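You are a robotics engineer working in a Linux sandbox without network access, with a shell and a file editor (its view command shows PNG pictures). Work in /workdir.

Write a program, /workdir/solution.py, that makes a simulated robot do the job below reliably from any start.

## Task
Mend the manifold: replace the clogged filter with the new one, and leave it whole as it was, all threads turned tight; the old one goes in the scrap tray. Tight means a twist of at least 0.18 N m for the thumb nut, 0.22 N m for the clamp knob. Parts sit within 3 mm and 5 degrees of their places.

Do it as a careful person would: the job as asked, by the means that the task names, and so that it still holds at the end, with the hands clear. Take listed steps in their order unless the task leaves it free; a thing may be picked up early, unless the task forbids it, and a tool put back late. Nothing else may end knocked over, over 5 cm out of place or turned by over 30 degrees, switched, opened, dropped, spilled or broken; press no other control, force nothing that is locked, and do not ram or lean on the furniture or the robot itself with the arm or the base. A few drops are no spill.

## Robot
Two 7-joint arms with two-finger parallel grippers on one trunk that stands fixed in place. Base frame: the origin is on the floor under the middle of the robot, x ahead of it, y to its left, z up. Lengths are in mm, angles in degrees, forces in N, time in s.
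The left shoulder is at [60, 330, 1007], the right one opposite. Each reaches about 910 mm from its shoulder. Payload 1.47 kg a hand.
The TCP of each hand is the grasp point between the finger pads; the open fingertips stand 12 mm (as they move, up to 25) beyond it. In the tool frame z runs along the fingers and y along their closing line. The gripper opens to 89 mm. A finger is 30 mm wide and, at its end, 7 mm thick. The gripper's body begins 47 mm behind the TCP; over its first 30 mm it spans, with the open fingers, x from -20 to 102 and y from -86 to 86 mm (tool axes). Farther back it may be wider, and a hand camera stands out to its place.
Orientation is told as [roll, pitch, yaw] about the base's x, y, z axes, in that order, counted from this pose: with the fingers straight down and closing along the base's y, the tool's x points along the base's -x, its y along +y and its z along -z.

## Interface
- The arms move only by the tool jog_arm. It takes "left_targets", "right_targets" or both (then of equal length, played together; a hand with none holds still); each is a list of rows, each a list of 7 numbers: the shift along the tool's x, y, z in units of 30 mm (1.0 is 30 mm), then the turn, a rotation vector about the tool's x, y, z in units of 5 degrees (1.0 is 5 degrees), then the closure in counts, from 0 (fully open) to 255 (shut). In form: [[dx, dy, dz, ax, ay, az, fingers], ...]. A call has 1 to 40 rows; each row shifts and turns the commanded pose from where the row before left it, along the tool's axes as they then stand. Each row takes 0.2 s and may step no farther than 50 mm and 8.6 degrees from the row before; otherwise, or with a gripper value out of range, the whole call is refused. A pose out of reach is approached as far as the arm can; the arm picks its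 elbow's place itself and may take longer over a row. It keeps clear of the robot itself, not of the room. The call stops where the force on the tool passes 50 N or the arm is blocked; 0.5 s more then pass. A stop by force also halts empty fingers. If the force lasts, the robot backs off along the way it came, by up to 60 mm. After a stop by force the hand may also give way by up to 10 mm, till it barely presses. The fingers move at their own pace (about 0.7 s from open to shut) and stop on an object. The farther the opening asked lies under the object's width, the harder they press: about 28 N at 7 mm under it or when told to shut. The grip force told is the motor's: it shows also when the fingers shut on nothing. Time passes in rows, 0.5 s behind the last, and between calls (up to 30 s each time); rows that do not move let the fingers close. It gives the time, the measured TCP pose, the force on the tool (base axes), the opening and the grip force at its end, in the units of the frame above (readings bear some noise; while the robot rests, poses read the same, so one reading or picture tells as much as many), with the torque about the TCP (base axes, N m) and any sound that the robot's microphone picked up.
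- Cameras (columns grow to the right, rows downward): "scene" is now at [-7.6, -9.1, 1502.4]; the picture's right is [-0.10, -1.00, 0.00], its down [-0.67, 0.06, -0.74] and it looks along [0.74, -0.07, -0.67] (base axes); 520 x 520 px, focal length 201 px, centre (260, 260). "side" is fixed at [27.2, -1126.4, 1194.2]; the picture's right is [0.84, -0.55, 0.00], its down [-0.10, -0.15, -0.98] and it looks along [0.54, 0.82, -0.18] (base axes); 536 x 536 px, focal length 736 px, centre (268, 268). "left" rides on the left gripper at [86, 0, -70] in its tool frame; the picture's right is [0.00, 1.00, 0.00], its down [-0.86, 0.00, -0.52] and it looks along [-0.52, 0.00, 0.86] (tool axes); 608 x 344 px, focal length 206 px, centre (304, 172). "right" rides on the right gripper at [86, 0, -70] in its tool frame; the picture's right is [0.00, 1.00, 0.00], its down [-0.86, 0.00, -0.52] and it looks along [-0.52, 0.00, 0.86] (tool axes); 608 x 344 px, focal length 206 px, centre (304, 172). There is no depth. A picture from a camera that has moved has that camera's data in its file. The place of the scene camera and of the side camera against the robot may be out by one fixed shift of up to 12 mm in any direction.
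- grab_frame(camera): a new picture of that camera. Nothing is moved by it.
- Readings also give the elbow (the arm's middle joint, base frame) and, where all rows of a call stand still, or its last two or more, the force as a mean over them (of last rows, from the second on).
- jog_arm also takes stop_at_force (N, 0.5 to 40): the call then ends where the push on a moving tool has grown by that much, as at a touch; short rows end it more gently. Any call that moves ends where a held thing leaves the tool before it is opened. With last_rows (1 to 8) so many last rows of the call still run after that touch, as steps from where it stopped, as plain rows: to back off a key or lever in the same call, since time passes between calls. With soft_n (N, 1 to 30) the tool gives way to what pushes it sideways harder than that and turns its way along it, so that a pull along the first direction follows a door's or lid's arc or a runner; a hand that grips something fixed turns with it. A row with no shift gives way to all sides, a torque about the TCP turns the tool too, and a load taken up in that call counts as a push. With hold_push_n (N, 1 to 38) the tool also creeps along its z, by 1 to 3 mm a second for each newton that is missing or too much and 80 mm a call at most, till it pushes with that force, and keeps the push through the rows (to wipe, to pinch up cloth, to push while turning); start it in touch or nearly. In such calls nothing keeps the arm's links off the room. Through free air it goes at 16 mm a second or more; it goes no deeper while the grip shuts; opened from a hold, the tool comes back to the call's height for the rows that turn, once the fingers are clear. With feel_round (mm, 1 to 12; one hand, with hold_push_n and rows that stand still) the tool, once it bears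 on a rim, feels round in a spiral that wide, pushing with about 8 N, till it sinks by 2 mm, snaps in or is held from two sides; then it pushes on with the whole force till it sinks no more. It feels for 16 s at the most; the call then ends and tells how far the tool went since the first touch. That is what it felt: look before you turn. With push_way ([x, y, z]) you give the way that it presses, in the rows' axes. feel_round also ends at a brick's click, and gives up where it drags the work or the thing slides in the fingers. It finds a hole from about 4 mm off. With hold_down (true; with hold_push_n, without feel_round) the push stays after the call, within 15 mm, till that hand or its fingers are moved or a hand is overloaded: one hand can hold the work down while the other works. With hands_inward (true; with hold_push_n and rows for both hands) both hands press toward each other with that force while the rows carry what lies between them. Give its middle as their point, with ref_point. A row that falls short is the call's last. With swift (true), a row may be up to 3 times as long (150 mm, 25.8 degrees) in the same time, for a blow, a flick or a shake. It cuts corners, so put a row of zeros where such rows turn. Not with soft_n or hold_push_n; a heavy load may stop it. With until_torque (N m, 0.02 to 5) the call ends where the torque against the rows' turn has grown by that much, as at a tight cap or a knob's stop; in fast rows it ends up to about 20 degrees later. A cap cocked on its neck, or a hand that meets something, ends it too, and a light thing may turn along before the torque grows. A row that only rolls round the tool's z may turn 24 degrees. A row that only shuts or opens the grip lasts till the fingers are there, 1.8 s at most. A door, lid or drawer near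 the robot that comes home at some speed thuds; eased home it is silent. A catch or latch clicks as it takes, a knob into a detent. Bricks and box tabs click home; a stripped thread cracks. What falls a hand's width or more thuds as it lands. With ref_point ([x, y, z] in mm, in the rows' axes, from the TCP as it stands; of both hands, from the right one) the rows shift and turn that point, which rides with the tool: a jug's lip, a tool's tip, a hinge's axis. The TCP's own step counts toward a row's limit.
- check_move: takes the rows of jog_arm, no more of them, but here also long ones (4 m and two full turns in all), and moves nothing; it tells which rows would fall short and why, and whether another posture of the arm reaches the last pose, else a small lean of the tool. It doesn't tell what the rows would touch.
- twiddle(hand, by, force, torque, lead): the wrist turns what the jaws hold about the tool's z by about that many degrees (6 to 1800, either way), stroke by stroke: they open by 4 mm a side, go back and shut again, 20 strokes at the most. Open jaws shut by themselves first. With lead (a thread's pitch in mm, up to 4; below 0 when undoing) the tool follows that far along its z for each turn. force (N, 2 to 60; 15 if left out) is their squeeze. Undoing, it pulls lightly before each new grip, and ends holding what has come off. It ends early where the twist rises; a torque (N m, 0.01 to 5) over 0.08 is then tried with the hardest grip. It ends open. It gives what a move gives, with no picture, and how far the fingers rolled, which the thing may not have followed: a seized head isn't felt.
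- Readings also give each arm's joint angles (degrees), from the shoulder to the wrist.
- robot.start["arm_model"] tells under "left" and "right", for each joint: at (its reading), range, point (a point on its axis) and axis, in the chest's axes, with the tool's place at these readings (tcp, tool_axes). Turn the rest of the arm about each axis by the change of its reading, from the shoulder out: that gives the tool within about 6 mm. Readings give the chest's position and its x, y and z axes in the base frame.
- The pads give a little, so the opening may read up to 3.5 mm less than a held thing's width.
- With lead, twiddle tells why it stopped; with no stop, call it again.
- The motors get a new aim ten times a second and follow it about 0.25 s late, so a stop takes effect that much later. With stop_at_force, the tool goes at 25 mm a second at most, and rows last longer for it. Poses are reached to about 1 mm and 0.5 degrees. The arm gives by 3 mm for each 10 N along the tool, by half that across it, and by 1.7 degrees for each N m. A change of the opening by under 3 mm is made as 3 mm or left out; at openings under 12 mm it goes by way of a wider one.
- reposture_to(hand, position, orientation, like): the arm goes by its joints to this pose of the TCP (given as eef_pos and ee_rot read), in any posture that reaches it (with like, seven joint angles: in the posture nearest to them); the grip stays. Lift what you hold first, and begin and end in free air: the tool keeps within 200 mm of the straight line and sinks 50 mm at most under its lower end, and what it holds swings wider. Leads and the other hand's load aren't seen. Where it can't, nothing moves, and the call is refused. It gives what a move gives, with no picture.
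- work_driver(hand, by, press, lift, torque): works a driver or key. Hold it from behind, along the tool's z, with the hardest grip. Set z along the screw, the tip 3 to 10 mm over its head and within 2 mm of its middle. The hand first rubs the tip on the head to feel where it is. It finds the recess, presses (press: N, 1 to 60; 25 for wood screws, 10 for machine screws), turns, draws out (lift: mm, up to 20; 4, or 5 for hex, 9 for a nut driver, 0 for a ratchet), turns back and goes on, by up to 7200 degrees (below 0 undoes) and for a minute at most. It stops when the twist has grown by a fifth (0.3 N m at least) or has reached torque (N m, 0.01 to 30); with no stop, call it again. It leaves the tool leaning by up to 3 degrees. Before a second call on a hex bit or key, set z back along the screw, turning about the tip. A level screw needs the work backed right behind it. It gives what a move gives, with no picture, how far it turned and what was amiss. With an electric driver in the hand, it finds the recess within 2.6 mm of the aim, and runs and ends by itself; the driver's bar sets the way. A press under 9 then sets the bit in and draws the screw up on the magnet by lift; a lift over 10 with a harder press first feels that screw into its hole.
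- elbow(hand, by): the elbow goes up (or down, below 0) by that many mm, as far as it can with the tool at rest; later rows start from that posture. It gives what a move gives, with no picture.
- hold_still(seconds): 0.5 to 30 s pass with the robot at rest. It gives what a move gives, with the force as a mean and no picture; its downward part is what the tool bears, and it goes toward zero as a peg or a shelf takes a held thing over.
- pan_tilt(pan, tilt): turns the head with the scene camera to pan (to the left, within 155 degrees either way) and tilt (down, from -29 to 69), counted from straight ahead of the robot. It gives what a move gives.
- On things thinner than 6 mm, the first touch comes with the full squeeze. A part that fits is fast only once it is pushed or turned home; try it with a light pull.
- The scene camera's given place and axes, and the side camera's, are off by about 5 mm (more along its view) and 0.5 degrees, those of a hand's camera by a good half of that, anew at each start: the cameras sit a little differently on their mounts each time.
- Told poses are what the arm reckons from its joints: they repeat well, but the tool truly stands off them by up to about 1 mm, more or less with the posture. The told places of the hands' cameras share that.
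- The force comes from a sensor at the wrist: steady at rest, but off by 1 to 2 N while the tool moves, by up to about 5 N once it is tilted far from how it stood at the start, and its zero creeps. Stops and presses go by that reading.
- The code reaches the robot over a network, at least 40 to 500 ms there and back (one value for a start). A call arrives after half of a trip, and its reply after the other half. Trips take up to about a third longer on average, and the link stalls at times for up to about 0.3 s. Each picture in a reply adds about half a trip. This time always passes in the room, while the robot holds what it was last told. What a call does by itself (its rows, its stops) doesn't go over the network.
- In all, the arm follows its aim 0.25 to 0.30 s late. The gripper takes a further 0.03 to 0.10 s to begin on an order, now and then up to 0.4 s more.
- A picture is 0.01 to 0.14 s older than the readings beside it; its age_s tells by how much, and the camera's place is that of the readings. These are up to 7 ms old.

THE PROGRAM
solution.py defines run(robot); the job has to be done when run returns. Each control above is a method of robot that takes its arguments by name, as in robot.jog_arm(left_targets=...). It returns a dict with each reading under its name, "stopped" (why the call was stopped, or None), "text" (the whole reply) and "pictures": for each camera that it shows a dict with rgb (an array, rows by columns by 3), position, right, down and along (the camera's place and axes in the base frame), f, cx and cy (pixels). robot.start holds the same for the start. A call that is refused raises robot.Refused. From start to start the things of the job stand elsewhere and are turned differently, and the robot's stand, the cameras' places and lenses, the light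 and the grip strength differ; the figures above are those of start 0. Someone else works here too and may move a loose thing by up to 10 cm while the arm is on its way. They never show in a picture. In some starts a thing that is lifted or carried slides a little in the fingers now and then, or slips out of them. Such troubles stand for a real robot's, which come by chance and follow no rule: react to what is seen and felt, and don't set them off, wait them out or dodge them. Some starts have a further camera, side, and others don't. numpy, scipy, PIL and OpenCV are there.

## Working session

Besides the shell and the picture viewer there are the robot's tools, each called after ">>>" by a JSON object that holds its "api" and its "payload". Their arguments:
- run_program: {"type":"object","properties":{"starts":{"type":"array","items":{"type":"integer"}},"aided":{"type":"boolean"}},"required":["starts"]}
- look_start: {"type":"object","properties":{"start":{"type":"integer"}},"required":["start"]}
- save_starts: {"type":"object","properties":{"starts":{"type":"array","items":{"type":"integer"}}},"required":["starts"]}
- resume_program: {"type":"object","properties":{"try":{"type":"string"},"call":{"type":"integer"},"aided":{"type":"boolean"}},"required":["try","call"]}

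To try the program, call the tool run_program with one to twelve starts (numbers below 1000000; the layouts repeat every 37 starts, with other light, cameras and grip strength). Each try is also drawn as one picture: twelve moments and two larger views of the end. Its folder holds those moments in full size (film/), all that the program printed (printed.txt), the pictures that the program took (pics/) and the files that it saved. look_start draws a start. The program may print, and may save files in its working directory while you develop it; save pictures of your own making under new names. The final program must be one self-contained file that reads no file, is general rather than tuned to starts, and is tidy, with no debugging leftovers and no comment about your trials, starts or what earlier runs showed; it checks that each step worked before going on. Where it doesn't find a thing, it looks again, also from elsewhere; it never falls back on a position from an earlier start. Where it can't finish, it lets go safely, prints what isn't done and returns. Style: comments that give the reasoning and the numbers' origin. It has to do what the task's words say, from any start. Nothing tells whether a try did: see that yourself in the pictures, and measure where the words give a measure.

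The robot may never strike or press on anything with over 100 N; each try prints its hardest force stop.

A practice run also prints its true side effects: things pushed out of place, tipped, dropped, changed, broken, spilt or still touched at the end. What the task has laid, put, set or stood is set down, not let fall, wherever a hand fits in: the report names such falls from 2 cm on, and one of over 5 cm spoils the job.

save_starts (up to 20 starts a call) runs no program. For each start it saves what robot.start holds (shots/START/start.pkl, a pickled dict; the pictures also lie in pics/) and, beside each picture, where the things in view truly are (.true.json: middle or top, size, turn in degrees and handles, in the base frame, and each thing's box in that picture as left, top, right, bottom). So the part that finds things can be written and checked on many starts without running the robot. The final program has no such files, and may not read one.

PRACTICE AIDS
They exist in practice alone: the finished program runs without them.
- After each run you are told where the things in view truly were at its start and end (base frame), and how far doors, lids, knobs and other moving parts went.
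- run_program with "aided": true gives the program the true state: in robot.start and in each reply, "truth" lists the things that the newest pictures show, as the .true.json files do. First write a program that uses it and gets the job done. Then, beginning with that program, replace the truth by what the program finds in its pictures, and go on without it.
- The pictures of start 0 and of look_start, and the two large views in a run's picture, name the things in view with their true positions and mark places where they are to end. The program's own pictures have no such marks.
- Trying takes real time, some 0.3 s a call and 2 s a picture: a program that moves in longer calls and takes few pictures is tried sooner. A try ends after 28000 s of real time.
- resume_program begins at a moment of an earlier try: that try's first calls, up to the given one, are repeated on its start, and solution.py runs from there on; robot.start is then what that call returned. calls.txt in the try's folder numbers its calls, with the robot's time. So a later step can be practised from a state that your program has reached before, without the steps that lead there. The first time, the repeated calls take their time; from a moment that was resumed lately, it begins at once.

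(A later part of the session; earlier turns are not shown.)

```bash
cd /workdir; cat src/c_hand.py
```

```text
# ---------------------------------------------------------------------------------------
# Moving

# A pose of the tool. Its fingers always close along a level line: from straight down it is
# leant (camera side up, if positive) and then turned about the vertical.
Pose = namedtuple("Pose", "p yaw lean")
# A part in the fingers: its foot in the tool's axes, and the lean at which it is upright.
Held = namedtuple("Held", "part foot lean")
DOWN = np.diag([-1.0, 1.0, -1.0])

# The wrist's bearing is counted from the direction shoulder to tool. At 180 the camera is on
# the far side and the last joint in its middle; 45 to 315 keeps that joint off its stops.
BEARINGS = sorted(range(45, 316, 15), key=lambda bearing: abs(bearing - 180))
LEANS = (0, 10, 20, 30, 40)


def attitude(yaw, lean):
    return Rotation.from_euler("yz", [lean, yaw], degrees=True).as_matrix() @ DOWN


def between(a, b, share):
    return Pose(*(u + (v - u) * share for u, v in zip(a, b)))


def raised(pose, by):
    return pose._replace(p=pose.p + by * UP)


def fingertip(opening):
    """How far the fingertips stand beyond the TCP: 12 mm when open and 25 at the most,
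    as they swing on 55 mm links."""
    return np.sqrt(55 ** 2 - (opening / 2 - 8.9) ** 2) - 30


def hull(opening):
    """Points, at most 25 mm apart, on the hand's outline in the tool's axes."""
    tip, inner = fingertip(opening), opening / 2
    fingers = [(x, side * (inner + y), z) for x in (-15, 0, 15) for side in (1, -1)
               for y, z in ((0, tip), (8, tip), (16, 0), (28, -22), (42, -47))]
    body = [(x, y, -47) for x in np.linspace(-20, 102, 6) for y in np.linspace(-45, 45, 5)]
    wrist = [(x, y, z) for x in (-50, 105) for y in (-45, -22, 0, 22, 45) for z in (-95, -140)]
    return np.array(fingers + body + wrist, float)


class Hand:
    """One arm with its gripper and camera."""

    def __init__(self, robot, name):
        self.robot, self.name = robot, name
        self.side = 1 if name == "left" else -1
        self.shoulder = np.add(robot.start["chest position"], [60, 330 * self.side, 0])
        self.held, self.closure = None, 0.0
        self.read(robot.start)
        self.pose = Pose(self.p, 0.0, 0.0)
        self.take_stock()
        picture = robot.start["pictures"][name]
        self.camera_at = self.R.T @ (picture["position"] - self.p)
        self.camera_axes = self.R.T @ np.column_stack([picture[k] for k in ("right", "down", "along")])
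        self.camera_error = np.zeros(6)

    def read(self, reply):
        self.p = np.array(reply[self.name + "_eef_pos"], float)
        self.R = Rotation.from_euler("xyz", reply[self.name + "_ee_rot"], degrees=True).as_matrix() @ DOWN
        self.opening = reply[self.name + "_opening"]
        self.force = np.array(reply[self.name + "_ft_force"], float)
        self.twist = reply[self.name + "_moment"][2]

    def take_stock(self):
        """Count on from the measured pose, as the robot does after a stop."""
        self.aim_p, self.aim_R = self.p, self.R
        yaw = np.degrees(np.arctan2(-self.R[0, 1], self.R[1, 1]))
        yaw = self.pose.yaw + (yaw - self.pose.yaw + 180) % 360 - 180
        self.pose = Pose(self.p, yaw, np.degrees(np.arctan2(self.R[2, 0], -self.R[2, 2])))

    def look(self):
        return View(self.robot.grab_frame(camera=self.name)["pictures"][self.name], self)

    # Poses

    def yaw_for(self, point, bearing):
        way = point - self.shoulder
        return np.degrees(np.arctan2(way[1], way[0])) + self.side * bearing

    def stretch(self, pose):
        """Distance from the shoulder to the wrist's middle, which lies 247 mm behind the TCP
        and 76 mm off the tool's axis. The arm is straight at 649 mm."""
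        z = attitude(pose.yaw, pose.lean)[:, 2]
        way = self.shoulder - pose.p + 247 * z
        return np.hypot(way @ z, np.linalg.norm(np.cross(way, z)) - 76)

    def reaches(self, pose):
        bearing = self.side * (pose.yaw - self.yaw_for(pose.p, 0))
        return self.stretch(pose) < 645 and 30 < bearing < 330

    def aimed(self, point, distance, bearing, lean, aside=0):
        """The pose whose z axis points at this point from this distance."""
        yaw = self.yaw_for(point, bearing)
        return Pose(point - attitude(yaw, lean) @ [0, aside, distance], yaw, lean)

    def grasping(self, part, foot, bearing, lean):
        """The pose for taking an upright part: the middle of the bite lies on its axis."""
        point = foot + (part.height - part.bite / 2) * UP
        return self.aimed(point, fingertip(2 * part.radius) - part.bite / 2, bearing, lean)

    def carrying(self, foot, yaw):
        """The pose in which the held part stands upright with its foot at this point."""
        return Pose(foot - attitude(yaw, self.held.lean) @ self.held.foot, yaw, self.held.lean)

    def held_place(self):
        up = attitude(0, self.held.lean)[2]
        return Place(self.p + self.R @ self.held.foot, self.R @ up)

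    def points(self, pose, opening):
        """Points on the outline of the hand and of what it holds, in the base frame."""
        points = hull(opening)
        if self.held:
            part, foot, lean = self.held
            rim = part.radius * np.array([heading(angle) for angle in range(0, 360, 45)])
            points = np.vstack([points, *(foot + (rim + h * UP) @ attitude(0, lean)
                                          for h in np.linspace(0, part.height, 4))])
        return pose.p + points @ attitude(pose.yaw, pose.lean).T

    # Motions

    def play(self, steps, **options):
        """Run (shift, turn) steps in the tool's axes; True if nothing stopped them."""
        rows = [[float(v) for v in (*(shift / 30), *(turn / 5), self.closure)] for shift, turn in steps]
        rows.append([0.0] * 6 + [self.closure])       # a still row lets the arm settle
        for first in range(0, len(rows), 40):
            reply = self.robot.jog_arm(**{self.name + "_targets": rows[first:first + 40]}, **options)
            self.read(reply)
            if reply["stopped"]:
                self.take_stock()
                break
        # The fingers are told to shut 9 mm too far, so without the part they close in.
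        if self.held and self.opening < 2 * self.held.part.radius - 5:
            self.held = None
            raise Dropped
        return not reply["stopped"]

    def go(self, pose, pace=35.0, touch=None, bound=False):
        """Move straight to the pose, by pace mm a row. With touch, stop at that force and
        return False. bound says that the hand holds something that is fixed."""
        start = self.pose._replace(p=self.aim_p)
        count = int(max(1, np.ceil(np.linalg.norm(pose.p - start.p) / pace),
                        np.ceil(np.hypot(pose.yaw - start.yaw, pose.lean - start.lean) / 7.5)))
        steps = []
        for i in range(1, count + 1):
            p, yaw, lean = between(start, pose, i / count)
            R = attitude(yaw, lean)
            steps.append((self.aim_R.T @ (p - self.aim_p),
                          Rotation.from_matrix(self.aim_R.T @ R).as_rotvec(degrees=True)))
            self.aim_p, self.aim_R = p, R
        self.pose = pose
        if not self.play(steps, **({"stop_at_force": touch} if touch else {})):
            if touch:
                return False
            raise Trouble(f"the {self.name} arm was stopped on its way")
        if not bound:
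            if np.linalg.norm(self.p - pose.p) > 5:
                self.take_stock()
                raise Trouble(f"the {self.name} arm fell short of a pose")
            # Rows are relative, so the reckoned aim drifts off the robot's own. Taking over
            # half of each miss removes the drift without chasing the 0.3 mm of scatter.
            miss = Rotation.from_matrix(self.R @ self.aim_R.T).as_rotvec()
            self.aim_p = (self.aim_p + self.p) / 2
            self.aim_R = Rotation.from_rotvec(miss / 2).as_matrix() @ self.aim_R
        return True

    def roll(self, by, rise=0.0, **options):
        """Turn the upright tool about its axis (anticlockwise from above, if positive) at up to
        24 degrees a row, rising as it goes; True if nothing stopped it."""
        count = int(np.ceil(abs(by) / 23.9))
        self.aim_p = self.aim_p - rise * self.aim_R[:, 2]
        self.aim_R = self.aim_R @ Rotation.from_euler("z", -by, degrees=True).as_matrix()
        self.pose = Pose(self.pose.p + rise * UP, self.pose.yaw + by, self.pose.lean)
        return self.play([(-rise / count * UP, -by / count * UP)] * count, **options)

    def open_to(self, opening):
        """Opening and counts are in line: 89.8 mm at 0, and 0.3545 mm less for each count."""
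        self.held = None
        self.closure = float(np.clip((89.8 - opening) / 0.3545, 0, 255))
        self.play([])

    def grip(self, part, foot):
        """Close on an upright part; True if the fingers stopped at its width."""
        self.open_to(2 * part.radius - 9)
        if abs(self.opening - 2 * part.radius) > 3:
            return False
        # Closing has centred the part between the fingers.
        self.held = Held(part, self.R.T @ (foot - self.p) * [1, 0, 1], self.pose.lean)
        return True
```

```bash
cd /workdir; cat src/d_job.py; cat dev/hook.py; cat dev/build.sh
```

```text
# ---------------------------------------------------------------------------------------
# The job

# Torque to turn each thread to. The task asks for 0.18 and 0.22; the wrist reads to about
# 0.03, and these leave four times that in hand.
TIGHT = {NUT: 0.30, KNOB: 0.35}
THREAD = 6              # both threads run 6 mm from their first turn to their seat ...
PITCH = 1.0             # ... at this much a turn, right-handed
# Sideways offsets to try when a part catches on the post. The bores have 0.4 mm of play and
# the post's ends are chamfered, so rings 0.8 mm apart leave no gaps.
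SEARCH = [np.zeros(3)] * 2 + [0.8 * n * heading(a) for n in (1, 2, 3)
                              for a in np.arange(0, 360, 60 / n)]


class Job:
    def __init__(self, robot):
        self.hands = [Hand(robot, "left"), Hand(robot, "right")]
        self.main = None                # the hand that works at the post
        self.post = None                # where the post's axis meets the bench
        self.leaflet = self.edge = None     # lines on the bench, each as (middle, normal)
        self.tray = None                # middle of the tray's floor
        self.stack = [OLD_FILTER, DISC, NUT, BOWL, WASHER, KNOB]
        self.loose = {}                 # part: its place on the bench

    def on_post(self, height):
        return self.post + height * UP

    # Keeping clear

    def clearance(self, hand, pose, opening, but=None):
        """Distance of the hand in this pose from the nearest thing on the bench."""
        points = hand.points(pose, opening)
        height = points[:, 2] - self.post[2]
        # Upright cylinders as (middle, radius, top): the manifold's plate, its block with the
        # ports, and the post, thickened so that it cannot slip between the hand's points.
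        things = [(self.post, 82, 10), (self.post, 60, 42), (self.post, 14, ROD_TOP)]
        things += [(self.post, part.radius, part.seat + part.height) for part in self.stack]
        for part, place in self.loose.items():
            if part is not but:
                top = part.height if abs(place.axis[2]) > 0.5 else 2 * part.radius
                reach = part.radius + part.height / 2 * np.hypot(*place.axis[:2])
                things.append((middle(part, place), reach, top + place.foot[2] - self.post[2]))
        if self.tray is not None:
            things.append((self.tray, np.hypot(*TRAY_SIZE) / 2, TRAY_RIM))
        gaps = [np.maximum(apart(points, at) - radius, height - top) for at, radius, top in things]
        return min(np.min(gaps), self.leaflet_gap(points).min())

    def leaflet_gap(self, points):
        """The leaflet is 420 mm wide and 265 mm high, and leans back by 1 in 2."""
        at, normal = self.leaflet
        height = points[..., 2] - self.post[2]
        return np.maximum.reduce([0.9 * (0.5 * height - (points - at) @ normal),
                                  abs((points - at) @ np.cross(UP, normal)) - 215, height - 270])

    def choose(self, hand, poses, opening, room=15, but=None):
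        """The first pose in reach that has this much room, else the roomiest, else None."""
        best, most = None, -np.inf
        for pose in filter(hand.reaches, poses):
            gap = self.clearance(hand, pose, opening, but)
            if gap >= room:
                return pose
            if gap > most:
                best, most = pose, gap
        return best

    def travel(self, hand, goal):
        """Go up, across and down to the goal, no higher than the things on the way demand."""
        for other in self.hands:
            if other is not hand:
                self.rest(other)

        def margin(a, b):
            length = np.linalg.norm(b.p - a.p) + 2 * abs(b.yaw - a.yaw)
            shares = np.linspace(0, 1, int(length / 10) + 2)
            path = [between(a, b, share) for share in shares]
            if max(hand.stretch(pose) for pose in path) > 647:
                return -np.inf
            gaps = np.array([self.clearance(hand, pose, hand.opening) for pose in path])
            # At speed the arm strays by some 10 mm from its line; near the ends it does not.
            wanted = np.minimum(20, 5 + 0.2 * length * np.minimum(shares, 1 - shares))
            return min((gaps - wanted).min(), 0)

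        start, best, route = hand.pose, -np.inf, None
        for level in np.arange(min(start.p[2], goal.p[2]), self.post[2] + 350, 15):
            ends = [raised(pose, max(level - pose.p[2], 0)) for pose in (start, goal)]
            score = margin(*ends)
            if score > best:
                best, route = score, ends
            if best == 0:
                break
        if best < -15:
            raise Trouble(f"there is no free way for the {hand.name} hand")
        for pose in (*route, goal):
            if np.linalg.norm(pose.p - hand.pose.p) + abs(pose.yaw - hand.pose.yaw) > 0.01:
                hand.go(pose)

    def rest(self, hand):
        """Draw the hand back before its own shoulder, out of the other's way."""
        pose = Pose(hand.shoulder + [390, 70 * hand.side, 45], hand.side * 180.0, 0.0)
        if np.linalg.norm(hand.pose.p - pose.p) > 10:
            high = raised(hand.pose, max(self.post[2] + 260 - hand.pose.p[2], 0))
            while high.p[2] > hand.pose.p[2] and hand.stretch(high) > 645:
                high = raised(high, -5)
            hand.go(high)
            hand.go(pose)

    def view_of(self, hand, point, distance, bearings=BEARINGS, leans=LEANS, aside=0):
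        """Take a picture with this point ahead of the fingers; None if that is out of reach."""
        poses = (hand.aimed(point, distance, b, lean, aside) for lean in leans for b in bearings)
        pose = self.choose(hand, poses, hand.opening, room=8)
        if pose is None:
            return None
        self.travel(hand, pose)
        return hand.look()

    # Getting to know the bench

    def survey(self):
        """Look down from high up with both hands and find the manifold and what lies about."""
        for hand in self.hands:
            # Half a turn of the wrist, taken while moving out, leaves the other hand room.
            hand.open_to(6)
            hand.go(Pose(hand.shoulder + [440, -50 * hand.side, 95], hand.side * 90.0, 0.0))
        views, level = [], None
        xs, ys = np.arange(350, 1000, 3.0), np.arange(-650, 650, 3.0)
        for ahead, inward in ((630, 70), (550, 150), (590, -30)):
            for hand in self.hands:
                # At a lean of 31 degrees the camera looks straight down.
                hand.go(Pose(hand.shoulder + [ahead, -inward * hand.side, 65], hand.side * 180.0, 31.0))
                views.append(hand.look())
            level = level or bench_height(views)
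            found = {part: max((match(view, part, Place(np.append(spot[:2], foot), UP), 20)
                                for view in views
                                for spot in spots_of(view, part.patches[0][3], part.radius, xs, ys,
                                                     foot + part.height, lambda spot: True)),
                               key=lambda result: result[0], default=(0, None))
                     for part, foot in ((KNOB, level + KNOB.seat), (NEW_FILTER, level))}
            self.tray = find_tray(views, xs, ys, level)
            missing = [part.name for part in found if found[part][0] < SEEN]
            missing += ["scrap tray"] * (self.tray is None)
            if not missing:
                break
        else:
            raise Trouble("could not find the " + " or the ".join(missing))
        self.post = found[KNOB][1].foot - KNOB.seat * UP
        self.loose[NEW_FILTER] = found[NEW_FILTER][1]
        self.main = min(self.hands, key=lambda hand: apart(hand.shoulder, self.post))

        # The leaflet's foot is a step from grey to white behind the manifold.
        xs = np.arange(self.post[0] + 70, self.post[0] + 500, 3.0)
        step = 0
        for view in views:
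            light, shown = (view.from_above(m, xs, ys, level) for m in (np.log(view.grey + 0.1), view.free))
            step += np.clip(light[6:] - light[:-6], -0.2, 0.2) * (shown[6:] * shown[:-6] > 0.99)
        self.leaflet = strongest_line(np.float32(step), xs[3:-3], ys, 420)
        # The bench's front edge is a thin line of bare wood before it.
        xs = np.arange(self.post[0] - 400, self.post[0] - 40, 3.0)
        wood = sum(view.from_above(np.clip(view.rgb[..., 0] - view.rgb[..., 2], 0, 0.4) * view.free,
                                   xs, ys, level) for view in views)
        self.edge = strongest_line(wood - cv2.blur(wood, (1, 11)), xs, ys, 900)

    def calibrate(self, hand):
        """Find the camera's true mount by looking at the knob from several sides.

        The told mount is off by several mm, and the parts go onto the post with 0.4 mm of
        play. For the main hand this also gives the post's place as that arm reckons it."""
        hand.open_to(62)
        # (distance, bearing, leans, aside): the views off to the sides show the camera's
        # error along its axis; those round the upright tool show the rest.
        plan = [(110, 180, (25, 35, 45), 0), (60, 180, (15, 35, 45), 45), (60, 180, (15, 35, 45), -45)]
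        if hand is self.main:
            plan += [(32, bearing, (0,), 0) for bearing in (300, 180, 60)]
        guess, doubt = self.on_post(STACK_TOP), np.full(3, 10.0 if hand is self.main else 1.0)
        sights = []

        def misfit(x):
            misses = []
            for view, pixel in sights:
                view.mount(x[3:])
                misses += list((view.project(x[:3]) - pixel) / 0.25)
            # The mount is told to about 2 mm (5 along the view) and 0.3 degrees.
            return [*misses, *((x[:3] - guess) / doubt), *(x[3:] / [2, 2, 5, 0.3, 0.3, 0.3])]

        def solve():
            x = least_squares(misfit, np.append(guess, hand.camera_error)).x
            hand.camera_error = x[3:]
            if hand is self.main:
                self.post = x[:3] - STACK_TOP * UP
            return np.abs(misfit(x)[:2 * len(sights)]).max()

        for distance, bearing, leans, aside in plan:
            view = self.view_of(hand, self.on_post(STACK_TOP), distance, [bearing], leans, aside)
            likeness, place = match(view, KNOB, Place(self.on_post(KNOB.seat), UP), 25) if view else (0, None)
            if likeness > SEEN:
                sights.append((view, view.project(place.foot + KNOB.height * UP)))
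                solve()
        if hand is not self.main:
            return
        if len(sights) < len(plan) - 1:
            raise Trouble("could not measure where the post stands")

        # Pictures give the height to a millimetre or two; the washer needs better, so feel it.
        hand.open_to(14)
        above = hand.aimed(self.on_post(STACK_TOP), fingertip(14) + 7, 60, 0)
        hand.go(above)
        if hand.go(raised(above, -14), pace=0.7, touch=3):
            raise Trouble("the clamp knob is not where it was seen")
        guess[2], doubt[2] = hand.p[2] - fingertip(hand.opening), 0.1
        hand.go(above)
        if solve() > 8:
            raise Trouble("the pictures of the manifold disagree with each other")
        for part, place in self.loose.items():
            place.foot[2] = self.post[2]
        self.tray[2] = self.post[2] + TRAY_FLOOR

    # Finding loose parts

    def find(self, view, part, span):
        """Look for a loose part within span of its last known place and note where it is."""
        last = self.loose[part]
        likeness, place = match(view, part, last, 8)
        if likeness < SEEN:
            near = middle(part, last)
            xs, ys = (np.arange(-span, span, 2.0) + c for c in near[:2])

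            def allowed(spot):
                return self.leaflet_gap(spot) > 0 and all(
                    apart(spot, middle(other, at)) > other.radius + 5
                    for other, at in self.loose.items() if other is not part)

            _, height, _, colour = part.patches[0]
            for spot in spots_of(view, colour, part.radius, xs, ys, self.post[2] + height, allowed):
                result = match(view, part, Place(np.append(spot[:2], self.post[2]), UP), 12 + part.radius)
                if result[0] > likeness:
                    likeness, place = result
        if likeness > SEEN:
            self.loose[part] = place
        return likeness > SEEN

    def notice(self, view, but=None):
        """Note whatever else this picture shows to have been moved."""
        for part in list(self.loose):
            if part is not but:
                self.find(view, part, 130)

    def sight(self, hand, part):
        """Find a loose part, from above its last place first and then from farther round."""
        last = middle(part, self.loose[part])
        aims = [(last, 150, BEARINGS)]
        aims += [(last + reach * heading(angle), 210, BEARINGS[turn:]) for reach, turn in ((90, 0), (220, 5))
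                 for angle in (0, 90, 180, 270)]
        for point, distance, bearings in aims:
            for looker in sorted(self.hands, key=lambda other: other is not hand):
                view = self.view_of(looker, point, distance, bearings, LEANS[1:])
                if view:
                    self.notice(view, but=part)
                    if self.find(view, part, 400):
                        return
                    break
        raise Trouble(f"could not find the {part.name}")

    # Taking

    def ways(self, part, hands, low, lift):
        """The (hand, lean) pairs that can hold the part at this point and lift it by so much."""
        return [(hand, lean) for lean in LEANS for hand in hands
                if all(hand.stretch(raised(hand.grasping(part, low, 180, lean), by)) < 642 for by in (0, lift))]

    def post_ways(self, part):
        return self.ways(part, [self.main], self.on_post(part.seat), ROD_TOP + 8 - part.seat)

    def pick(self, part, wanted):
        """Take a part off the bench, in one of the wanted ways if it can; gives the hand, or None."""
        opening = 2 * part.radius + 20

        def plan():
            foot = self.loose[part].foot
            nearest = sorted(self.hands, key=lambda hand: apart(hand.shoulder, foot))
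            possible = self.ways(part, nearest, foot, 50)
            best, most = None, -np.inf
            for hand, lean in sorted(possible, key=lambda way: way not in wanted):
                poses = (hand.grasping(part, foot, bearing, lean) for bearing in BEARINGS)
                pose = self.choose(hand, poses, opening, but=part)
                gap = min(self.clearance(hand, pose, opening, part), 6)
                if gap > most:
                    best, most = (hand, pose), gap
            if best is None:
                raise Trouble(f"the {part.name} is out of reach")
            return best

        self.sight(plan()[0], part)
        hand, grasp = plan()
        hand.open_to(opening)

        # A picture tells precisely where a part is across the view, but less so along it. So
< truncated lines 296-337 >
...opening)
        if not (hand.go(raised(grasp, 2), pace=4, touch=6) and hand.go(grasp)):
            hand.go(above)
            return None
        if not (self.unscrew(hand, part) if part in TIGHT else hand.grip(part, seat)):
            hand.open_to(opening)
            hand.go(above)
            return None
        self.stack.remove(part)
        self.grip_view = hand.look()
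        if not hand.go(hand.carrying(self.on_post(ROD_TOP + 8), hand.pose.yaw), pace=4, touch=15):
            raise Trouble(f"the {part.name} sticks on the post")
        return hand

    def unscrew(self, hand, part):
        """Undo a thread in strokes of three quarters of a turn; True with the part free in hand."""
        start = hand.pose
        for stroke in range(16):        # twice what the thread needs
            rise = min(0.75 * PITCH * stroke, THREAD + 1)
            hand.go(raised(start, rise))
            unloaded = hand.force[2]
            if not hand.grip(part, self.on_post(part.seat + rise)):
                return False
            hand.roll(270, 0.75 * PITCH)
            # The arm gives 3 mm to 10 N, so a part that is still on its thread pulls back
            # with 8 N against a lift of 2.5 mm.
            hand.go(raised(hand.pose, 2.5), bound=True)
            if unloaded - hand.force[2] < 3:
                return True
            hand.go(raised(hand.pose, -2.5), bound=True)
            hand.open_to(2 * part.radius + 12)
            hand.roll(-270)
        raise Trouble(f"the {part.name} does not come off its thread")

    # Putting

    def check_grip(self, hand):
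        """See how the part sits in the fingers now."""
        view = hand.look()
        return view

    def free_spot(self, hand, wanted):
        """A spot on the bench for the held part, from which it can be taken in a wanted way."""
        part, _, lean = hand.held
        xs, ys = np.arange(-200, 200, 10.0), np.arange(-500, 500, 10.0)
        spots = self.post + np.stack(np.meshgrid(xs, ys, [0]), -1).reshape(-1, 3)
        # The hand's body sweeps 112 mm round a part and its fingers 55 mm; the body clears
        # whatever is lower than 60 mm. A part that rolls should stay on the bench.
        gaps = [apart(spots, self.post) - 150, apart(spots, self.tray) - 150,
                self.leaflet_gap(spots) - 110, (spots - self.edge[0]) @ self.edge[1] - 95]
        for other, place in self.loose.items():
            tallest = max(part.height, other.height)
            gaps.append(apart(spots, middle(other, place)) - (145 if tallest > 60 else 100 if tallest > 30 else 80))
        cost = apart(spots, hand.p) + 0.5 * apart(spots, hand.shoulder) - 10 * np.minimum(np.min(gaps, 0), 0)
        for spot in spots[np.argsort(cost)]:
            if (hand, lean) in self.ways(part, [hand], spot, 120) and (
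                    not wanted or set(wanted) & set(self.ways(part, self.hands, spot, 120))):
                return spot
        raise Trouble(f"there is no room to put the {part.name} down")

    def lower(self, hand, spot, slack):
        """Let the held part down till it touches; True if that is within slack of the spot."""
        yaw = hand.pose.yaw
        if hand.go(hand.carrying(spot + slack * UP, yaw), pace=5, touch=6):
            return not hand.go(hand.carrying(spot - slack * UP, yaw), pace=0.8, touch=3)
        return False

    def let_go(self, hand, rise):
        hand.open_to(2 * hand.held.part.radius + 14)
        hand.go(raised(hand.pose, rise), pace=10)

    def hover(self, hand, foot):
        """Carry the part to this point, turning the wrist no more than need be."""
        yaws = sorted((hand.yaw_for(foot, bearing) for bearing in BEARINGS),
                      key=lambda yaw: abs(yaw - hand.pose.yaw))
        low = self.choose(hand, (hand.carrying(foot, yaw) for yaw in yaws
                                 if hand.reaches(hand.carrying(foot + 60 * UP, yaw))), hand.opening + 20)
        if low is None:
            return False
        self.travel(hand, raised(low, 30))
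        return True

    def park(self, hand, wanted=()):
        """Stand the held part on the bench."""
        part = hand.held.part
        for _ in range(3):
            spot = self.free_spot(hand, wanted)
            if self.hover(hand, spot):
                self.check_grip(hand)
                if self.lower(hand, spot, 4):
                    self.loose[part] = Place(np.append(hand.held_place().foot[:2], spot[2]), UP)
                    self.let_go(hand, part.bite + 25)
                    self.find(hand.look(), part, 60)
                    return True
                hand.go(hand.carrying(spot + 110 * UP, hand.pose.yaw))
                self.notice(hand.look())
        raise Trouble(f"could not stand the {part.name} on the bench")

    def put_in_tray(self, hand):
        """Stand the held part in the tray, after looking whether that has been moved."""
        part = hand.held.part
        for _ in range(4):
            # From 100 mm up, the camera sees the tray past the part in the fingers.
            if not self.hover(hand, self.tray + 70 * UP):
                return False
            xs, ys = (np.arange(-240, 240, 3.0) + c for c in self.tray[:2])
            tray = find_tray([self.check_grip(hand)], xs, ys, self.post[2])
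            if tray is None:
                raise Trouble("could not find the scrap tray")
            moved, self.tray = apart(tray, self.tray), tray
            if moved < 25:
                hand.go(hand.carrying(tray + 45 * UP, hand.pose.yaw))
                if self.lower(hand, tray, 5):
                    self.loose[part] = Place(np.append(hand.held_place().foot[:2], tray[2]), UP)
                    self.let_go(hand, part.bite + 25)
                    return self.find(hand.look(), part, 60) or True
                hand.go(hand.carrying(tray + 100 * UP, hand.pose.yaw))
        return False

    def put_on_post(self, hand):
        """Thread the held part onto the post and down to its seat; True if it sits there."""
        part = hand.held.part
        landing = part.seat + THREAD * (part in TIGHT)
        yaw = hand.yaw_for(self.post, 180 + 135 * hand.side * (part in TIGHT))
        self.travel(hand, hand.carrying(self.on_post(ROD_TOP + 8), yaw))
        self.check_grip(hand)
        height = ROD_TOP + 3
        for offset in SEARCH:
            hand.go(hand.carrying(self.on_post(height) + offset, yaw))
            hand.go(hand.carrying(self.on_post(landing - 3) + offset, yaw),
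                    pace=1.0 if height - landing < 60 else 1.5, touch=5, bound=True)
            height = hand.held_place().foot[2] - self.post[2]
            if height < landing + 1.5:
                break
            height += 2.5
            hand.go(raised(hand.pose, 2.5), bound=True)
        else:
            hand.go(hand.carrying(self.on_post(ROD_TOP + 8), yaw), pace=4)
            return False
        if part in TIGHT:
            self.screw_tight(hand, part)
        self.stack.append(part)
        self.let_go(hand, max(ROD_TOP - part.seat - part.height, 0) + part.bite + 8 + hand.pose.lean / 3)
        likeness, place = match(hand.look(), part, Place(self.on_post(part.seat), UP), 12, UP[None])
        return True

    def screw_tight(self, hand, part):
        """Run the held part down its thread in strokes, then tighten it in small steps."""
        start, zero = hand.pose, hand.twist
        turned, snug = 0.0, False
        while turned < 360 * 2 * THREAD / PITCH:
            left = 270 - (start.yaw - hand.pose.yaw)
            if left < 5:
                sunk = min(PITCH * turned / 360, THREAD)
                hand.open_to(2 * part.radius + 12)
                hand.roll(270 - left)
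                hand.go(hand.grasping(part, self.on_post(part.seat + THREAD - sunk), 180 + 135 * hand.side, 0))
                zero = hand.twist
                if not hand.grip(part, self.on_post(part.seat + THREAD - sunk)):
                    raise Trouble(f"the {part.name} has not stayed on its thread")
                continue
            before = hand.pose.yaw
            if snug:
                hand.roll(-3)
            else:
                # A fast stroke overruns its stop by 20 degrees, which adds about 0.14 N m.
                # The first strokes press 1 mm (3 N) ahead so that the thread takes.
                hand.roll(-left, -PITCH * left / 360 - (turned < 400), until_torque=0.08)
            turned += before - hand.pose.yaw
            twist = hand.twist - zero
            snug = snug or twist > 0.07
            if twist > TIGHT[part]:
                return
        raise Trouble(f"the {part.name} does not come tight")

    # The whole

    def bring(self, part, ways, put):
        """Take a part from wherever it is and put it; ways() tells which grips serve for that."""
        for _ in range(8):
            try:
                hand = self.take_off(part, ways()) if part in self.stack else self.pick(part, ways())
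                if hand is None:
                    continue
                if (hand, hand.held.lean) in ways() and put(hand):
                    return
                if hand.held:
                    self.park(hand, ways())
            except Dropped:
                raise Trouble(f"dropped the {part.name}")
        raise Trouble(f"could not handle the {part.name}")

    def work(self):
        self.survey()
        for hand in sorted(self.hands, key=lambda hand: hand is not self.main):
            self.calibrate(hand)
        for part in (KNOB, WASHER, BOWL, NUT, DISC):
            self.bring(part, lambda: self.post_ways(part), lambda hand: self.park(hand, self.post_ways(part)))
        self.bring(OLD_FILTER, lambda: self.ways(OLD_FILTER, self.hands, self.tray, 130), self.put_in_tray)
        for part in (NEW_FILTER, DISC, NUT, BOWL, WASHER, KNOB):
            self.bring(part, lambda: self.post_ways(part), self.put_on_post)
        for hand in self.hands:
            self.rest(hand)


def run(robot):
    job = Job(robot)
    try:
        job.work()
    except Trouble as trouble:
        print("Not done:", trouble)


# ======== development tracing ========
import pickle as _pk, traceback as _tb, time as _time
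_T = {"t": 0.0, "truth": None, "stack": [], "n": 0, "known": {}}
_LOG, _VIEWS = [], []
def _fmt(x):
    if isinstance(x, Part): return x.name
    if isinstance(x, Hand): return x.name
    if isinstance(x, View): return f"view{x.index}"
    if isinstance(x, (float, np.floating)): return f"{x:.2f}"
    if isinstance(x, np.ndarray): return "[" + " ".join(f"{v:.2f}" for v in x.ravel()[:6]) + "]"
    if isinstance(x, (tuple, list)): return "(" + ",".join(_fmt(v) for v in x[:6]) + ")"
    if callable(x): return "fn"
    return str(x)
def _log(s): _LOG.append(f"{_T['t']:7.1f} #{_T['n']:<4d}" + " " * len(_T["stack"]) + s)
class _Robot:
    def __init__(s, r): s.r = r; s.start = r.start; s.Refused = r.Refused
    def __getattr__(s, k):
        def call(**a):
            rep = getattr(s.r, k)(**a); _T["n"] += 1
            _T["t"] = rep.get("time_s", _T["t"])
            if k == "grab_frame":
                _T["pic"] = rep["pictures"][a["camera"]]; _T["truth"] = rep.get("truth")
                for t in rep.get("truth") or []:
                    c = np.array(t.get("centre", t.get("top"))); o = _T["known"].get(t["name"])
                    if o is None or np.abs(o[0] - c).max() > 0.5 or o[1] != t.get("tilt"): _log(f"  TRUTH {t['name']} {c.tolist()} tilt {t.get('tilt')}")
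                    _T["known"][t["name"]] = c, t.get("tilt")
            if rep.get("stopped") or "sound" in rep or "heard" in rep.get("text", ""): _log(f"  STOP {rep.get('stopped')} {[(q, rep[q]) for q in rep if 'sound' in q or 'heard' in q or 'micro' in q]}")
            return rep
        return call
def _wrap(owner, name, after=None):
    f = getattr(owner, name)
    def g(*a, **k):
        head = name + "(" + ",".join([_fmt(x) for x in a if not isinstance(x, Job)] + [f"{q}={_fmt(v)}" for q, v in k.items()]) + ")"
        if owner is Job: _log("> " + head)
        _T["stack"].append(name + ":" + "/".join(x.name for x in a if isinstance(x, Part)))
        try: r = f(*a, **k)
        except Exception as e:
            _T["stack"].pop(); _log(f"! {head} {type(e).__name__} {e}"); raise
        _T["stack"].pop()
        extra = after(*a) if after else ""
        if owner is not Job or r is not None or extra: _log(("< " + name if owner is Job else head) + f" = {_fmt(r)} {extra}")
        return r
    setattr(owner, name, g)
def _state(h, *a): return f"err {_fmt(h.p - h.pose.p)} z {h.p[2]:.1f} yaw {h.pose.yaw:.0f} F {_fmt(h.force)} M {h.twist:.3f} w {h.opening}"
for _n in ("go", "roll", "grip"): _wrap(Hand, _n, _state)
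for _n in [n for n in vars(Job) if not n.startswith("_") and n not in ("on_post", "clearance", "leaflet_gap", "choose", "ways", "post_ways", "rest", "travel", "view_of", "calibrate", "survey", "work", "find", "notice")]: _wrap(Job, _n)
_wrap(Job, "calibrate", lambda j, h: f"post {_fmt(j.post)} cam {_fmt(h.camera_error)}")
_wrap(Job, "survey", lambda j: f"post {_fmt(j.post)} tray {_fmt(j.tray)} leaflet {_fmt(j.leaflet)} edge {_fmt(j.edge)}")
_init = View.__init__
def _vinit(s, picture, hand):
    _init(s, picture, hand); s.index = len(_VIEWS)
    _VIEWS.append(dict(pic=picture, p=hand.p, R=hand.R, hand=hand.name, opening=hand.opening, at=hand.camera_at, axes=hand.camera_axes, err=hand.camera_error.copy(),
                       truth=_T["truth"], stack=list(_T["stack"]), held=hand.held and (hand.held.part.name, hand.held.foot, hand.held.lean), t=_T["t"], call=_T["n"], matches=[],
                       post=None if _T["job"].post is None else _T["job"].post.copy()))
    _log(f"view{s.index} {hand.name}")
View.__init__ = _vinit
_match = match
def match(view, part, place, span, directions=LEVEL):
    r = _match(view, part, place, span, directions)
    _VIEWS[view.index]["matches"].append((part.name, tuple(place), span, directions, r[0], tuple(r[1])))
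    if r[0] > 0.45 or span < 13 and "notice" not in str(_T["stack"]) and _T["stack"][-1].split(":")[0] != "sight": _log(f"  match view{view.index} {part.name} {r[0]:.2f} at {_fmt(r[1].foot)} axis {_fmt(r[1].axis)} moved {_fmt(r[1].foot - place.foot)}")
    return r
_jinit = Job.__init__
def _ji(s, robot): _T["job"] = s; _jinit(s, robot)
Job.__init__ = _ji
_run = run
def run(robot):
    t0 = _time.process_time()
    try: _run(_Robot(robot))
    except Exception: print(_tb.format_exc()[-900:])
    finally:
        open("trace.txt", "w").write("\n".join(_LOG) + "\n"); _pk.dump(_VIEWS, open("views.pkl", "wb"))
        print(f"t {_T['t']} calls {_T['n']} views {len(_VIEWS)} cpu {_time.process_time() - t0:.0f}")
#!/bin/bash
cd /workdir
cat src/a_head.py src/b_vision.py src/c_hand.py src/d_job.py > dev/sol.py
if [ "$1" = final ]; then cp dev/sol.py solution.py; else cat dev/sol.py dev/hook.py > solution.py; fi
python3 -c "exec(open('solution.py').read())" && wc -l dev/sol.py
```

```bash
cd /workdir; sed -n 290,345p src/d_job.py; ls runs/012_start5 runs/012_start5/film; grep -n "screw_tight" -A70 runs/012_start5/trace.txt | head -150
```

```text
        self.sight(plan()[0], part)
        hand, grasp = plan()
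        hand.open_to(opening)

        # A picture tells precisely where a part is across the view, but less so along it. So
        # take two from close by, a quarter turn apart, and trust each where it is good.
        foot = self.loose[part].foot
        bearing = hand.side * (grasp.yaw - hand.yaw_for(foot, 0))
        sideways = sorted(BEARINGS, key=lambda other: abs(abs(other - bearing) - 90))[:8]
        weights, weighted = np.zeros((2, 2)), np.zeros(2)
        for bearings, leans in ((sideways, LEANS), ([bearing], [grasp.lean])):
            view = self.view_of(hand, foot + part.height * UP, 36 + grasp.lean / 2, bearings, leans)
            if view:
                likeness, place = match(view, part, Place(foot, UP), 8)
                if likeness < SEEN:
                    return None
                across = unit(np.cross(UP, foot - view.eye))[:2]
                weight = np.outer(across, across) + 0.05 * np.eye(2)
                weights, weighted = weights + weight, weighted + weight @ place.foot[:2]
        if weights.any():
            foot = np.append(np.linalg.solve(weights, weighted), foot[2])
        self.loose[part] = Place(foot, UP)

        grasp = hand.grasping(part, foot, bearing, grasp.lean)
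        above = raised(grasp, part.bite + 8)
        hand.go(above)
        if hand.go(raised(grasp, 2), pace=3, touch=6) and hand.go(grasp) and hand.grip(part, foot):
            del self.loose[part]
            self.grip_view = hand.look()
            hand.go(raised(grasp, 15), pace=5)
            return hand
        hand.open_to(opening)
        hand.go(above)
        return None

    def take_off(self, part, wanted):
        """Take the top part off the post; gives the hand, or None."""
        hand, ways = self.main, self.post_ways(part)
        lean = min(ways, key=lambda way: way not in wanted, default=(hand, None))[1]
        if lean is None or (lean and part in TIGHT):
            raise Trouble("the manifold is out of reach")
        seat, opening = self.on_post(part.seat), 2 * part.radius + 14
        top = max(ROD_TOP, part.seat + part.height) + 8
        grasp = hand.grasping(part, seat, 180 + 135 * -hand.side * (part in TIGHT), lean)
        above = raised(grasp, top - (part.seat + part.height - part.bite) + lean / 3)
        self.travel(hand, above)
        hand.open_to(opening)
        if not (hand.go(raised(grasp, 2), pace=4, touch=6) and hand.go(grasp)):
            hand.go(above)
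            return None
        if not (self.unscrew(hand, part) if part in TIGHT else hand.grip(part, seat)):
            hand.open_to(opening)
            hand.go(above)
            return None
        self.stack.remove(part)
runs/012_start5:
calls.txt
film
film.png
pics
printed.txt
solution.py
trace.txt
views.pkl

runs/012_start5/film:
00_0s.png
01_40s.png
02_81s.png
03_119s.png
04_170s.png
05_236s.png
06_370s.png
07_508s.png
08_669s.png
09_782s.png
10_915s.png
11_1028s.png
713:  851.5 #489   > screw_tight(left,thumb nut)
714-  855.2 #490    roll(left,-270.00,-1.75,until_torque=0.08) = True err [0.07 -0.01 3.05] z 885.0 yaw 19 F [-0.70 -0.30 3.80] M 0.030 w 25.2
715-  860.1 #492    roll(left,270.00) = True err [-0.13 0.29 -0.05] z 881.9 yaw 289 F [0.40 -0.20 -0.10] M 0.000 w 37.6
716-  861.2 #493    go(left,([640.41 50.76 885.42],289.30,0)) = True err [0.09 0.74 -0.32] z 885.1 yaw 289 F [0.30 -0.20 -0.10] M 0.010 w 37.6
717-  862.4 #494    grip(left,thumb nut,[640.41 50.76 858.58]) = True err [0.19 0.84 -0.52] z 884.9 yaw 289 F [0.20 -0.20 -0.10] M 0.010 w 25.2
718-  866.1 #495    roll(left,-270.00,-1.75,until_torque=0.08) = True err [-0.21 -0.16 0.43] z 884.1 yaw 19 F [-0.30 -0.20 -0.10] M -0.020 w 25.2
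719-  870.5 #497    roll(left,270.00) = True err [-0.01 0.14 0.23] z 883.9 yaw 289 F [-0.20 0.20 -0.20] M 0.010 w 38.4
720-  871.7 #498    go(left,([640.41 50.76 884.67],289.30,0)) = True err [-0.01 0.54 0.63] z 885.3 yaw 289 F [0.30 -0.30 -0.10] M 0.000 w 38.4
721-  873.4 #499    grip(left,thumb nut,[640.41 50.76 857.83]) = True err [0.19 0.64 0.63] z 885.3 yaw 289 F [0.20 -0.20 0.10] M 0.010 w 25.2
722-  877.1 #500    roll(left,-270.00,-0.75,until_torque=0.08) = True err [-0.11 0.24 0.28] z 884.2 yaw 19 F [0.00 -0.20 -0.10] M 0.030 w 25.2
723-  881.6 #502    roll(left,270.00) = True err [0.79 0.34 0.18] z 884.1 yaw 289 F [0.60 -0.30 -0.50] M 0.000 w 37.6
724-  882.7 #503    go(left,([640.41 50.76 883.92],289.30,0)) = True err [-0.21 -0.16 -0.42] z 883.5 yaw 289 F [0.20 -0.40 -0.20] M 0.000 w 37.6
725-  884.4 #504    grip(left,thumb nut,[640.41 50.76 857.08]) = True err [0.39 0.04 -0.32] z 883.6 yaw 289 F [0.70 -0.30 0.00] M 0.010 w 25.2
726-  888.5 #505    roll(left,-270.00,-0.75,until_torque=0.08) = True err [0.49 0.14 -0.57] z 882.6 yaw 19 F [0.10 0.50 -0.30] M -0.010 w 25.2
727-  893.1 #507    roll(left,270.00) = True err [0.19 0.04 -0.77] z 882.4 yaw 289 F [0.30 -0.20 -0.40] M 0.010 w 38.4
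728-  894.2 #508    go(left,([640.41 50.76 883.17],289.30,0)) = True err [0.19 0.04 -0.57] z 882.6 yaw 289 F [0.30 -0.30 -0.20] M 0.010 w 38.4
729-  895.3 #509    grip(left,thumb nut,[640.41 50.76 856.33]) = True err [0.39 0.14 -0.57] z 882.6 yaw 289 F [0.70 0.00 -0.20] M 0.020 w 25.2
730-  898.7 #510    roll(left,-270.00,-0.75,until_torque=0.08) = True err [0.59 0.14 -0.62] z 881.8 yaw 19 F [0.60 0.50 -0.40] M -0.020 w 25.2
731-  903.5 #512    roll(left,270.00) = True err [0.19 -0.56 -0.62] z 881.8 yaw 289 F [0.30 0.00 0.20] M 0.000 w 37.6
732-  904.7 #513    go(left,([640.41 50.76 882.42],289.30,0)) = True err [0.29 -0.36 -0.72] z 881.7 yaw 289 F [0.30 -0.10 0.30] M 0.010 w 37.6
733-  905.8 #514    grip(left,thumb nut,[640.41 50.76 855.58]) = True err [0.59 -0.26 -0.62] z 881.8 yaw 289 F [0.50 -0.10 0.00] M 0.020 w 25.2
734-  910.4 #515    roll(left,-270.00,-0.75,until_torque=0.08) = True err [0.59 0.44 -1.07] z 880.6 yaw 19 F [1.30 2.60 -0.20] M 0.020 w 25.2
735-  914.8 #517    roll(left,270.00) = True err [0.49 -0.06 -0.97] z 880.7 yaw 289 F [0.00 -0.10 -0.10] M 0.010 w 38.4
736-  916.0 #518    go(left,([640.41 50.76 881.67],289.30,0)) = True err [0.49 0.04 -0.87] z 880.8 yaw 289 F [0.00 -0.20 -0.10] M 0.010 w 38.4
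737-  917.1 #519    grip(left,thumb nut,[640.41 50.76 854.83]) = True err [0.49 0.04 -0.87] z 880.8 yaw 289 F [-0.10 -0.10 -0.10] M 0.000 w 25.2
738-  920.4 #520    roll(left,-270.00,-0.75,until_torque=0.08) = True err [0.49 0.34 -0.72] z 880.2 yaw 19 F [3.30 0.90 0.10] M 0.030 w 25.2
739-  924.9 #522    roll(left,270.00) = True err [0.49 -0.46 -1.22] z 879.7 yaw 289 F [0.20 0.20 -0.20] M 0.000 w 38.4
740-  926.0 #523    go(left,([640.41 50.76 880.92],289.30,0)) = True err [0.09 0.44 -0.02] z 880.9 yaw 289 F [0.30 -0.10 0.00] M 0.000 w 38.4
741-  927.7 #524    grip(left,thumb nut,[640.41 50.76 854.08]) = True err [0.09 0.64 -1.12] z 879.8 yaw 289 F [3.10 -0.90 -0.30] M -0.010 w 25.2
742-  931.1 #525       STOP stopped in row 12 (left hand): the torque grew by the amount asked; the commanded pose is now the measured one []
743-  931.1 #525    roll(left,-270.00,-0.75,until_torque=0.08) = False err [0.00 0.00 0.00] z 879.2 yaw 60 F [0.40 -0.60 -0.10] M -0.220 w 25.2
744-  932.1 #526       STOP stopped in row 2 (left hand): the torque grew by the amount asked; the commanded pose is now the measured one []
745-  932.1 #526    roll(left,-41.00,-0.11,until_torque=0.08) = False err [0.00 0.00 0.00] z 879.2 yaw 58 F [0.60 0.10 -0.30] M -0.170 w 25.2
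746-  933.1 #527       STOP stopped in row 2 (left hand): the torque grew by the amount asked; the commanded pose is now the measured one []
747-  933.1 #527    roll(left,-38.70,-0.11,until_torque=0.08) = False err [0.00 0.00 0.00] z 879.2 yaw 56 F [0.40 0.20 -0.30] M -0.180 w 25.2
748-  934.0 #528       STOP stopped in row 2 (left hand): the torque grew by the amount asked; the commanded pose is now the measured one []
749-  934.0 #528    roll(left,-36.90,-0.10,until_torque=0.08) = False err [0.00 0.00 0.00] z 879.2 yaw 55 F [1.10 1.10 -0.40] M -0.210 w 25.2
750-  935.0 #529       STOP stopped in row 2 (left hand): the torque grew by the amount asked; the commanded pose is now the measured one []
751-  935.0 #529    roll(left,-36.00,-0.10,until_torque=0.08) = False err [0.00 0.00 0.00] z 879.1 yaw 53 F [-0.10 1.30 0.00] M -0.160 w 25.2
752-  936.0 #530       STOP stopped in row 2 (left hand): the torque grew by the amount asked; the commanded pose is now the measured one []
753-  936.0 #530    roll(left,-34.10,-0.09,until_torque=0.08) = False err [0.00 0.00 0.00] z 879.1 yaw 51 F [-0.80 -0.20 0.10] M -0.160 w 25.2
754-  937.0 #531       STOP stopped in row 2 (left hand): the torque grew by the amount asked; the commanded pose is now the measured one []
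755-  937.0 #531    roll(left,-31.90,-0.09,until_torque=0.08) = False err [0.00 0.00 0.00] z 879.1 yaw 49 F [1.00 0.50 -0.50] M -0.060 w 25.2
756-  937.9 #532       STOP stopped in row 2 (left hand): the torque grew by the amount asked; the commanded pose is now the measured one []
757-  937.9 #532    roll(left,-30.00,-0.08,until_torque=0.08) = False err [0.00 0.00 0.00] z 879.0 yaw 49 F [-0.80 -0.30 -0.40] M -0.070 w 25.2
758-  938.9 #533       STOP stopped in row 2 (left hand): the torque grew by the amount asked; the commanded pose is now the measured one []
759-  938.9 #533    roll(left,-30.00,-0.08,until_torque=0.08) = False err [0.00 0.00 0.00] z 878.9 yaw 49 F [0.60 1.00 -0.20] M -0.030 w 25.2
760-  939.8 #534       STOP stopped in row 2 (left hand): the torque grew by the amount asked; the commanded pose is now the measured one []
761-  939.8 #534    roll(left,-29.20,-0.08,until_torque=0.08) = False err [0.00 0.00 0.00] z 878.9 yaw 48 F [-0.40 -0.20 -0.30] M -0.070 w 25.2
762-  940.7 #535       STOP stopped in row 2 (left hand): the torque grew by the amount asked; the commanded pose is now the measured one []
763-  940.7 #535    roll(left,-28.80,-0.08,until_torque=0.08) = False err [0.00 0.00 0.00] z 878.8 yaw 48 F [-0.20 1.00 0.30] M -0.020 w 25.2
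764-  941.7 #536       STOP stopped in row 2 (left hand): the torque grew by the amount asked; the commanded pose is now the measured one []
765-  941.7 #536    roll(left,-28.70,-0.08,until_torque=0.08) = False err [0.00 0.00 0.00] z 878.8 yaw 47 F [-0.60 0.60 0.00] M -0.050 w 25.2
766-  942.6 #537       STOP stopped in row 2 (left hand): the torque grew by the amount asked; the commanded pose is now the measured one []
767-  942.6 #537    roll(left,-28.00,-0.08,until_torque=0.08) = False err [0.00 0.00 0.00] z 878.8 yaw 47 F [-0.10 0.40 -0.40] M -0.050 w 25.2
768-  943.5 #538       STOP stopped in row 2 (left hand): the torque grew by the amount asked; the commanded pose is now the measured one []
769-  943.5 #538    roll(left,-27.80,-0.08,until_torque=0.08) = False err [0.00 0.00 0.00] z 878.9 yaw 47 F [-0.60 -0.60 0.00] M -0.020 w 25.2
770-  944.5 #539       STOP stopped in row 2 (left hand): the torque grew by the amount asked; the commanded pose is now the measured one []
771-  944.5 #539    roll(left,-27.70,-0.08,until_torque=0.08) = False err [0.00 0.00 0.00] z 878.9 yaw 46 F [-0.40 -0.80 -0.50] M -0.020 w 25.2
772-  945.4 #540       STOP stopped in row 2 (left hand): the torque grew by the amount asked; the commanded pose is now the measured one []
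773-  945.4 #540    roll(left,-27.10,-0.08,until_torque=0.08) = False err [0.00 0.00 0.00] z 878.9 yaw 46 F [-0.40 0.20 -0.20] M -0.050 w 25.2
774-  946.3 #541       STOP stopped in row 2 (left hand): the torque grew by the amount asked; the commanded pose is now the measured one []
775-  946.3 #541    roll(left,-27.00,-0.08,until_torque=0.08) = False err [0.00 0.00 0.00] z 878.9 yaw 46 F [0.00 0.20 0.00] M -0.040 w 25.2
776-  947.3 #542       STOP stopped in row 2 (left hand): the torque grew by the amount asked; the commanded pose is now the measured one []
777-  947.3 #542    roll(left,-26.90,-0.07,until_torque=0.08) = False err [0.00 0.00 0.00] z 878.9 yaw 45 F [0.90 -0.40 -0.30] M -0.030 w 25.6
778-  948.2 #543       STOP stopped in row 2 (left hand): the torque grew by the amount asked; the commanded pose is now the measured one []
779-  948.2 #543    roll(left,-26.00,-0.07,until_torque=0.08) = False err [0.00 0.00 0.00] z 878.8 yaw 45 F [0.30 0.10 -0.40] M -0.050 w 25.6
780-  949.1 #544       STOP stopped in row 2 (left hand): the torque grew by the amount asked; the commanded pose is now the measured one []
781-  949.1 #544    roll(left,-25.90,-0.07,until_torque=0.08) = False err [0.00 0.00 0.00] z 878.8 yaw 45 F [-0.40 0.10 -0.20] M -0.050 w 25.6
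782-  950.0 #545       STOP stopped in row 2 (left hand): the torque grew by the amount asked; the commanded pose is now the measured one []
783-  950.0 #545    roll(left,-25.90,-0.07,until_torque=0.08) = False err [0.00 0.00 0.00] z 878.8 yaw 45 F [-0.30 -1.10 -0.10] M -0.020 w 25.6
--
876: 1028.4 #611   ! screw_tight(left,thumb nut) Trouble the thumb nut does not come tight
877- 1028.4 #611  ! put_on_post(left) Trouble the thumb nut does not come tight
878- 1028.4 #611 ! bring(thumb nut,fn,fn) Trouble the thumb nut does not come tight
```

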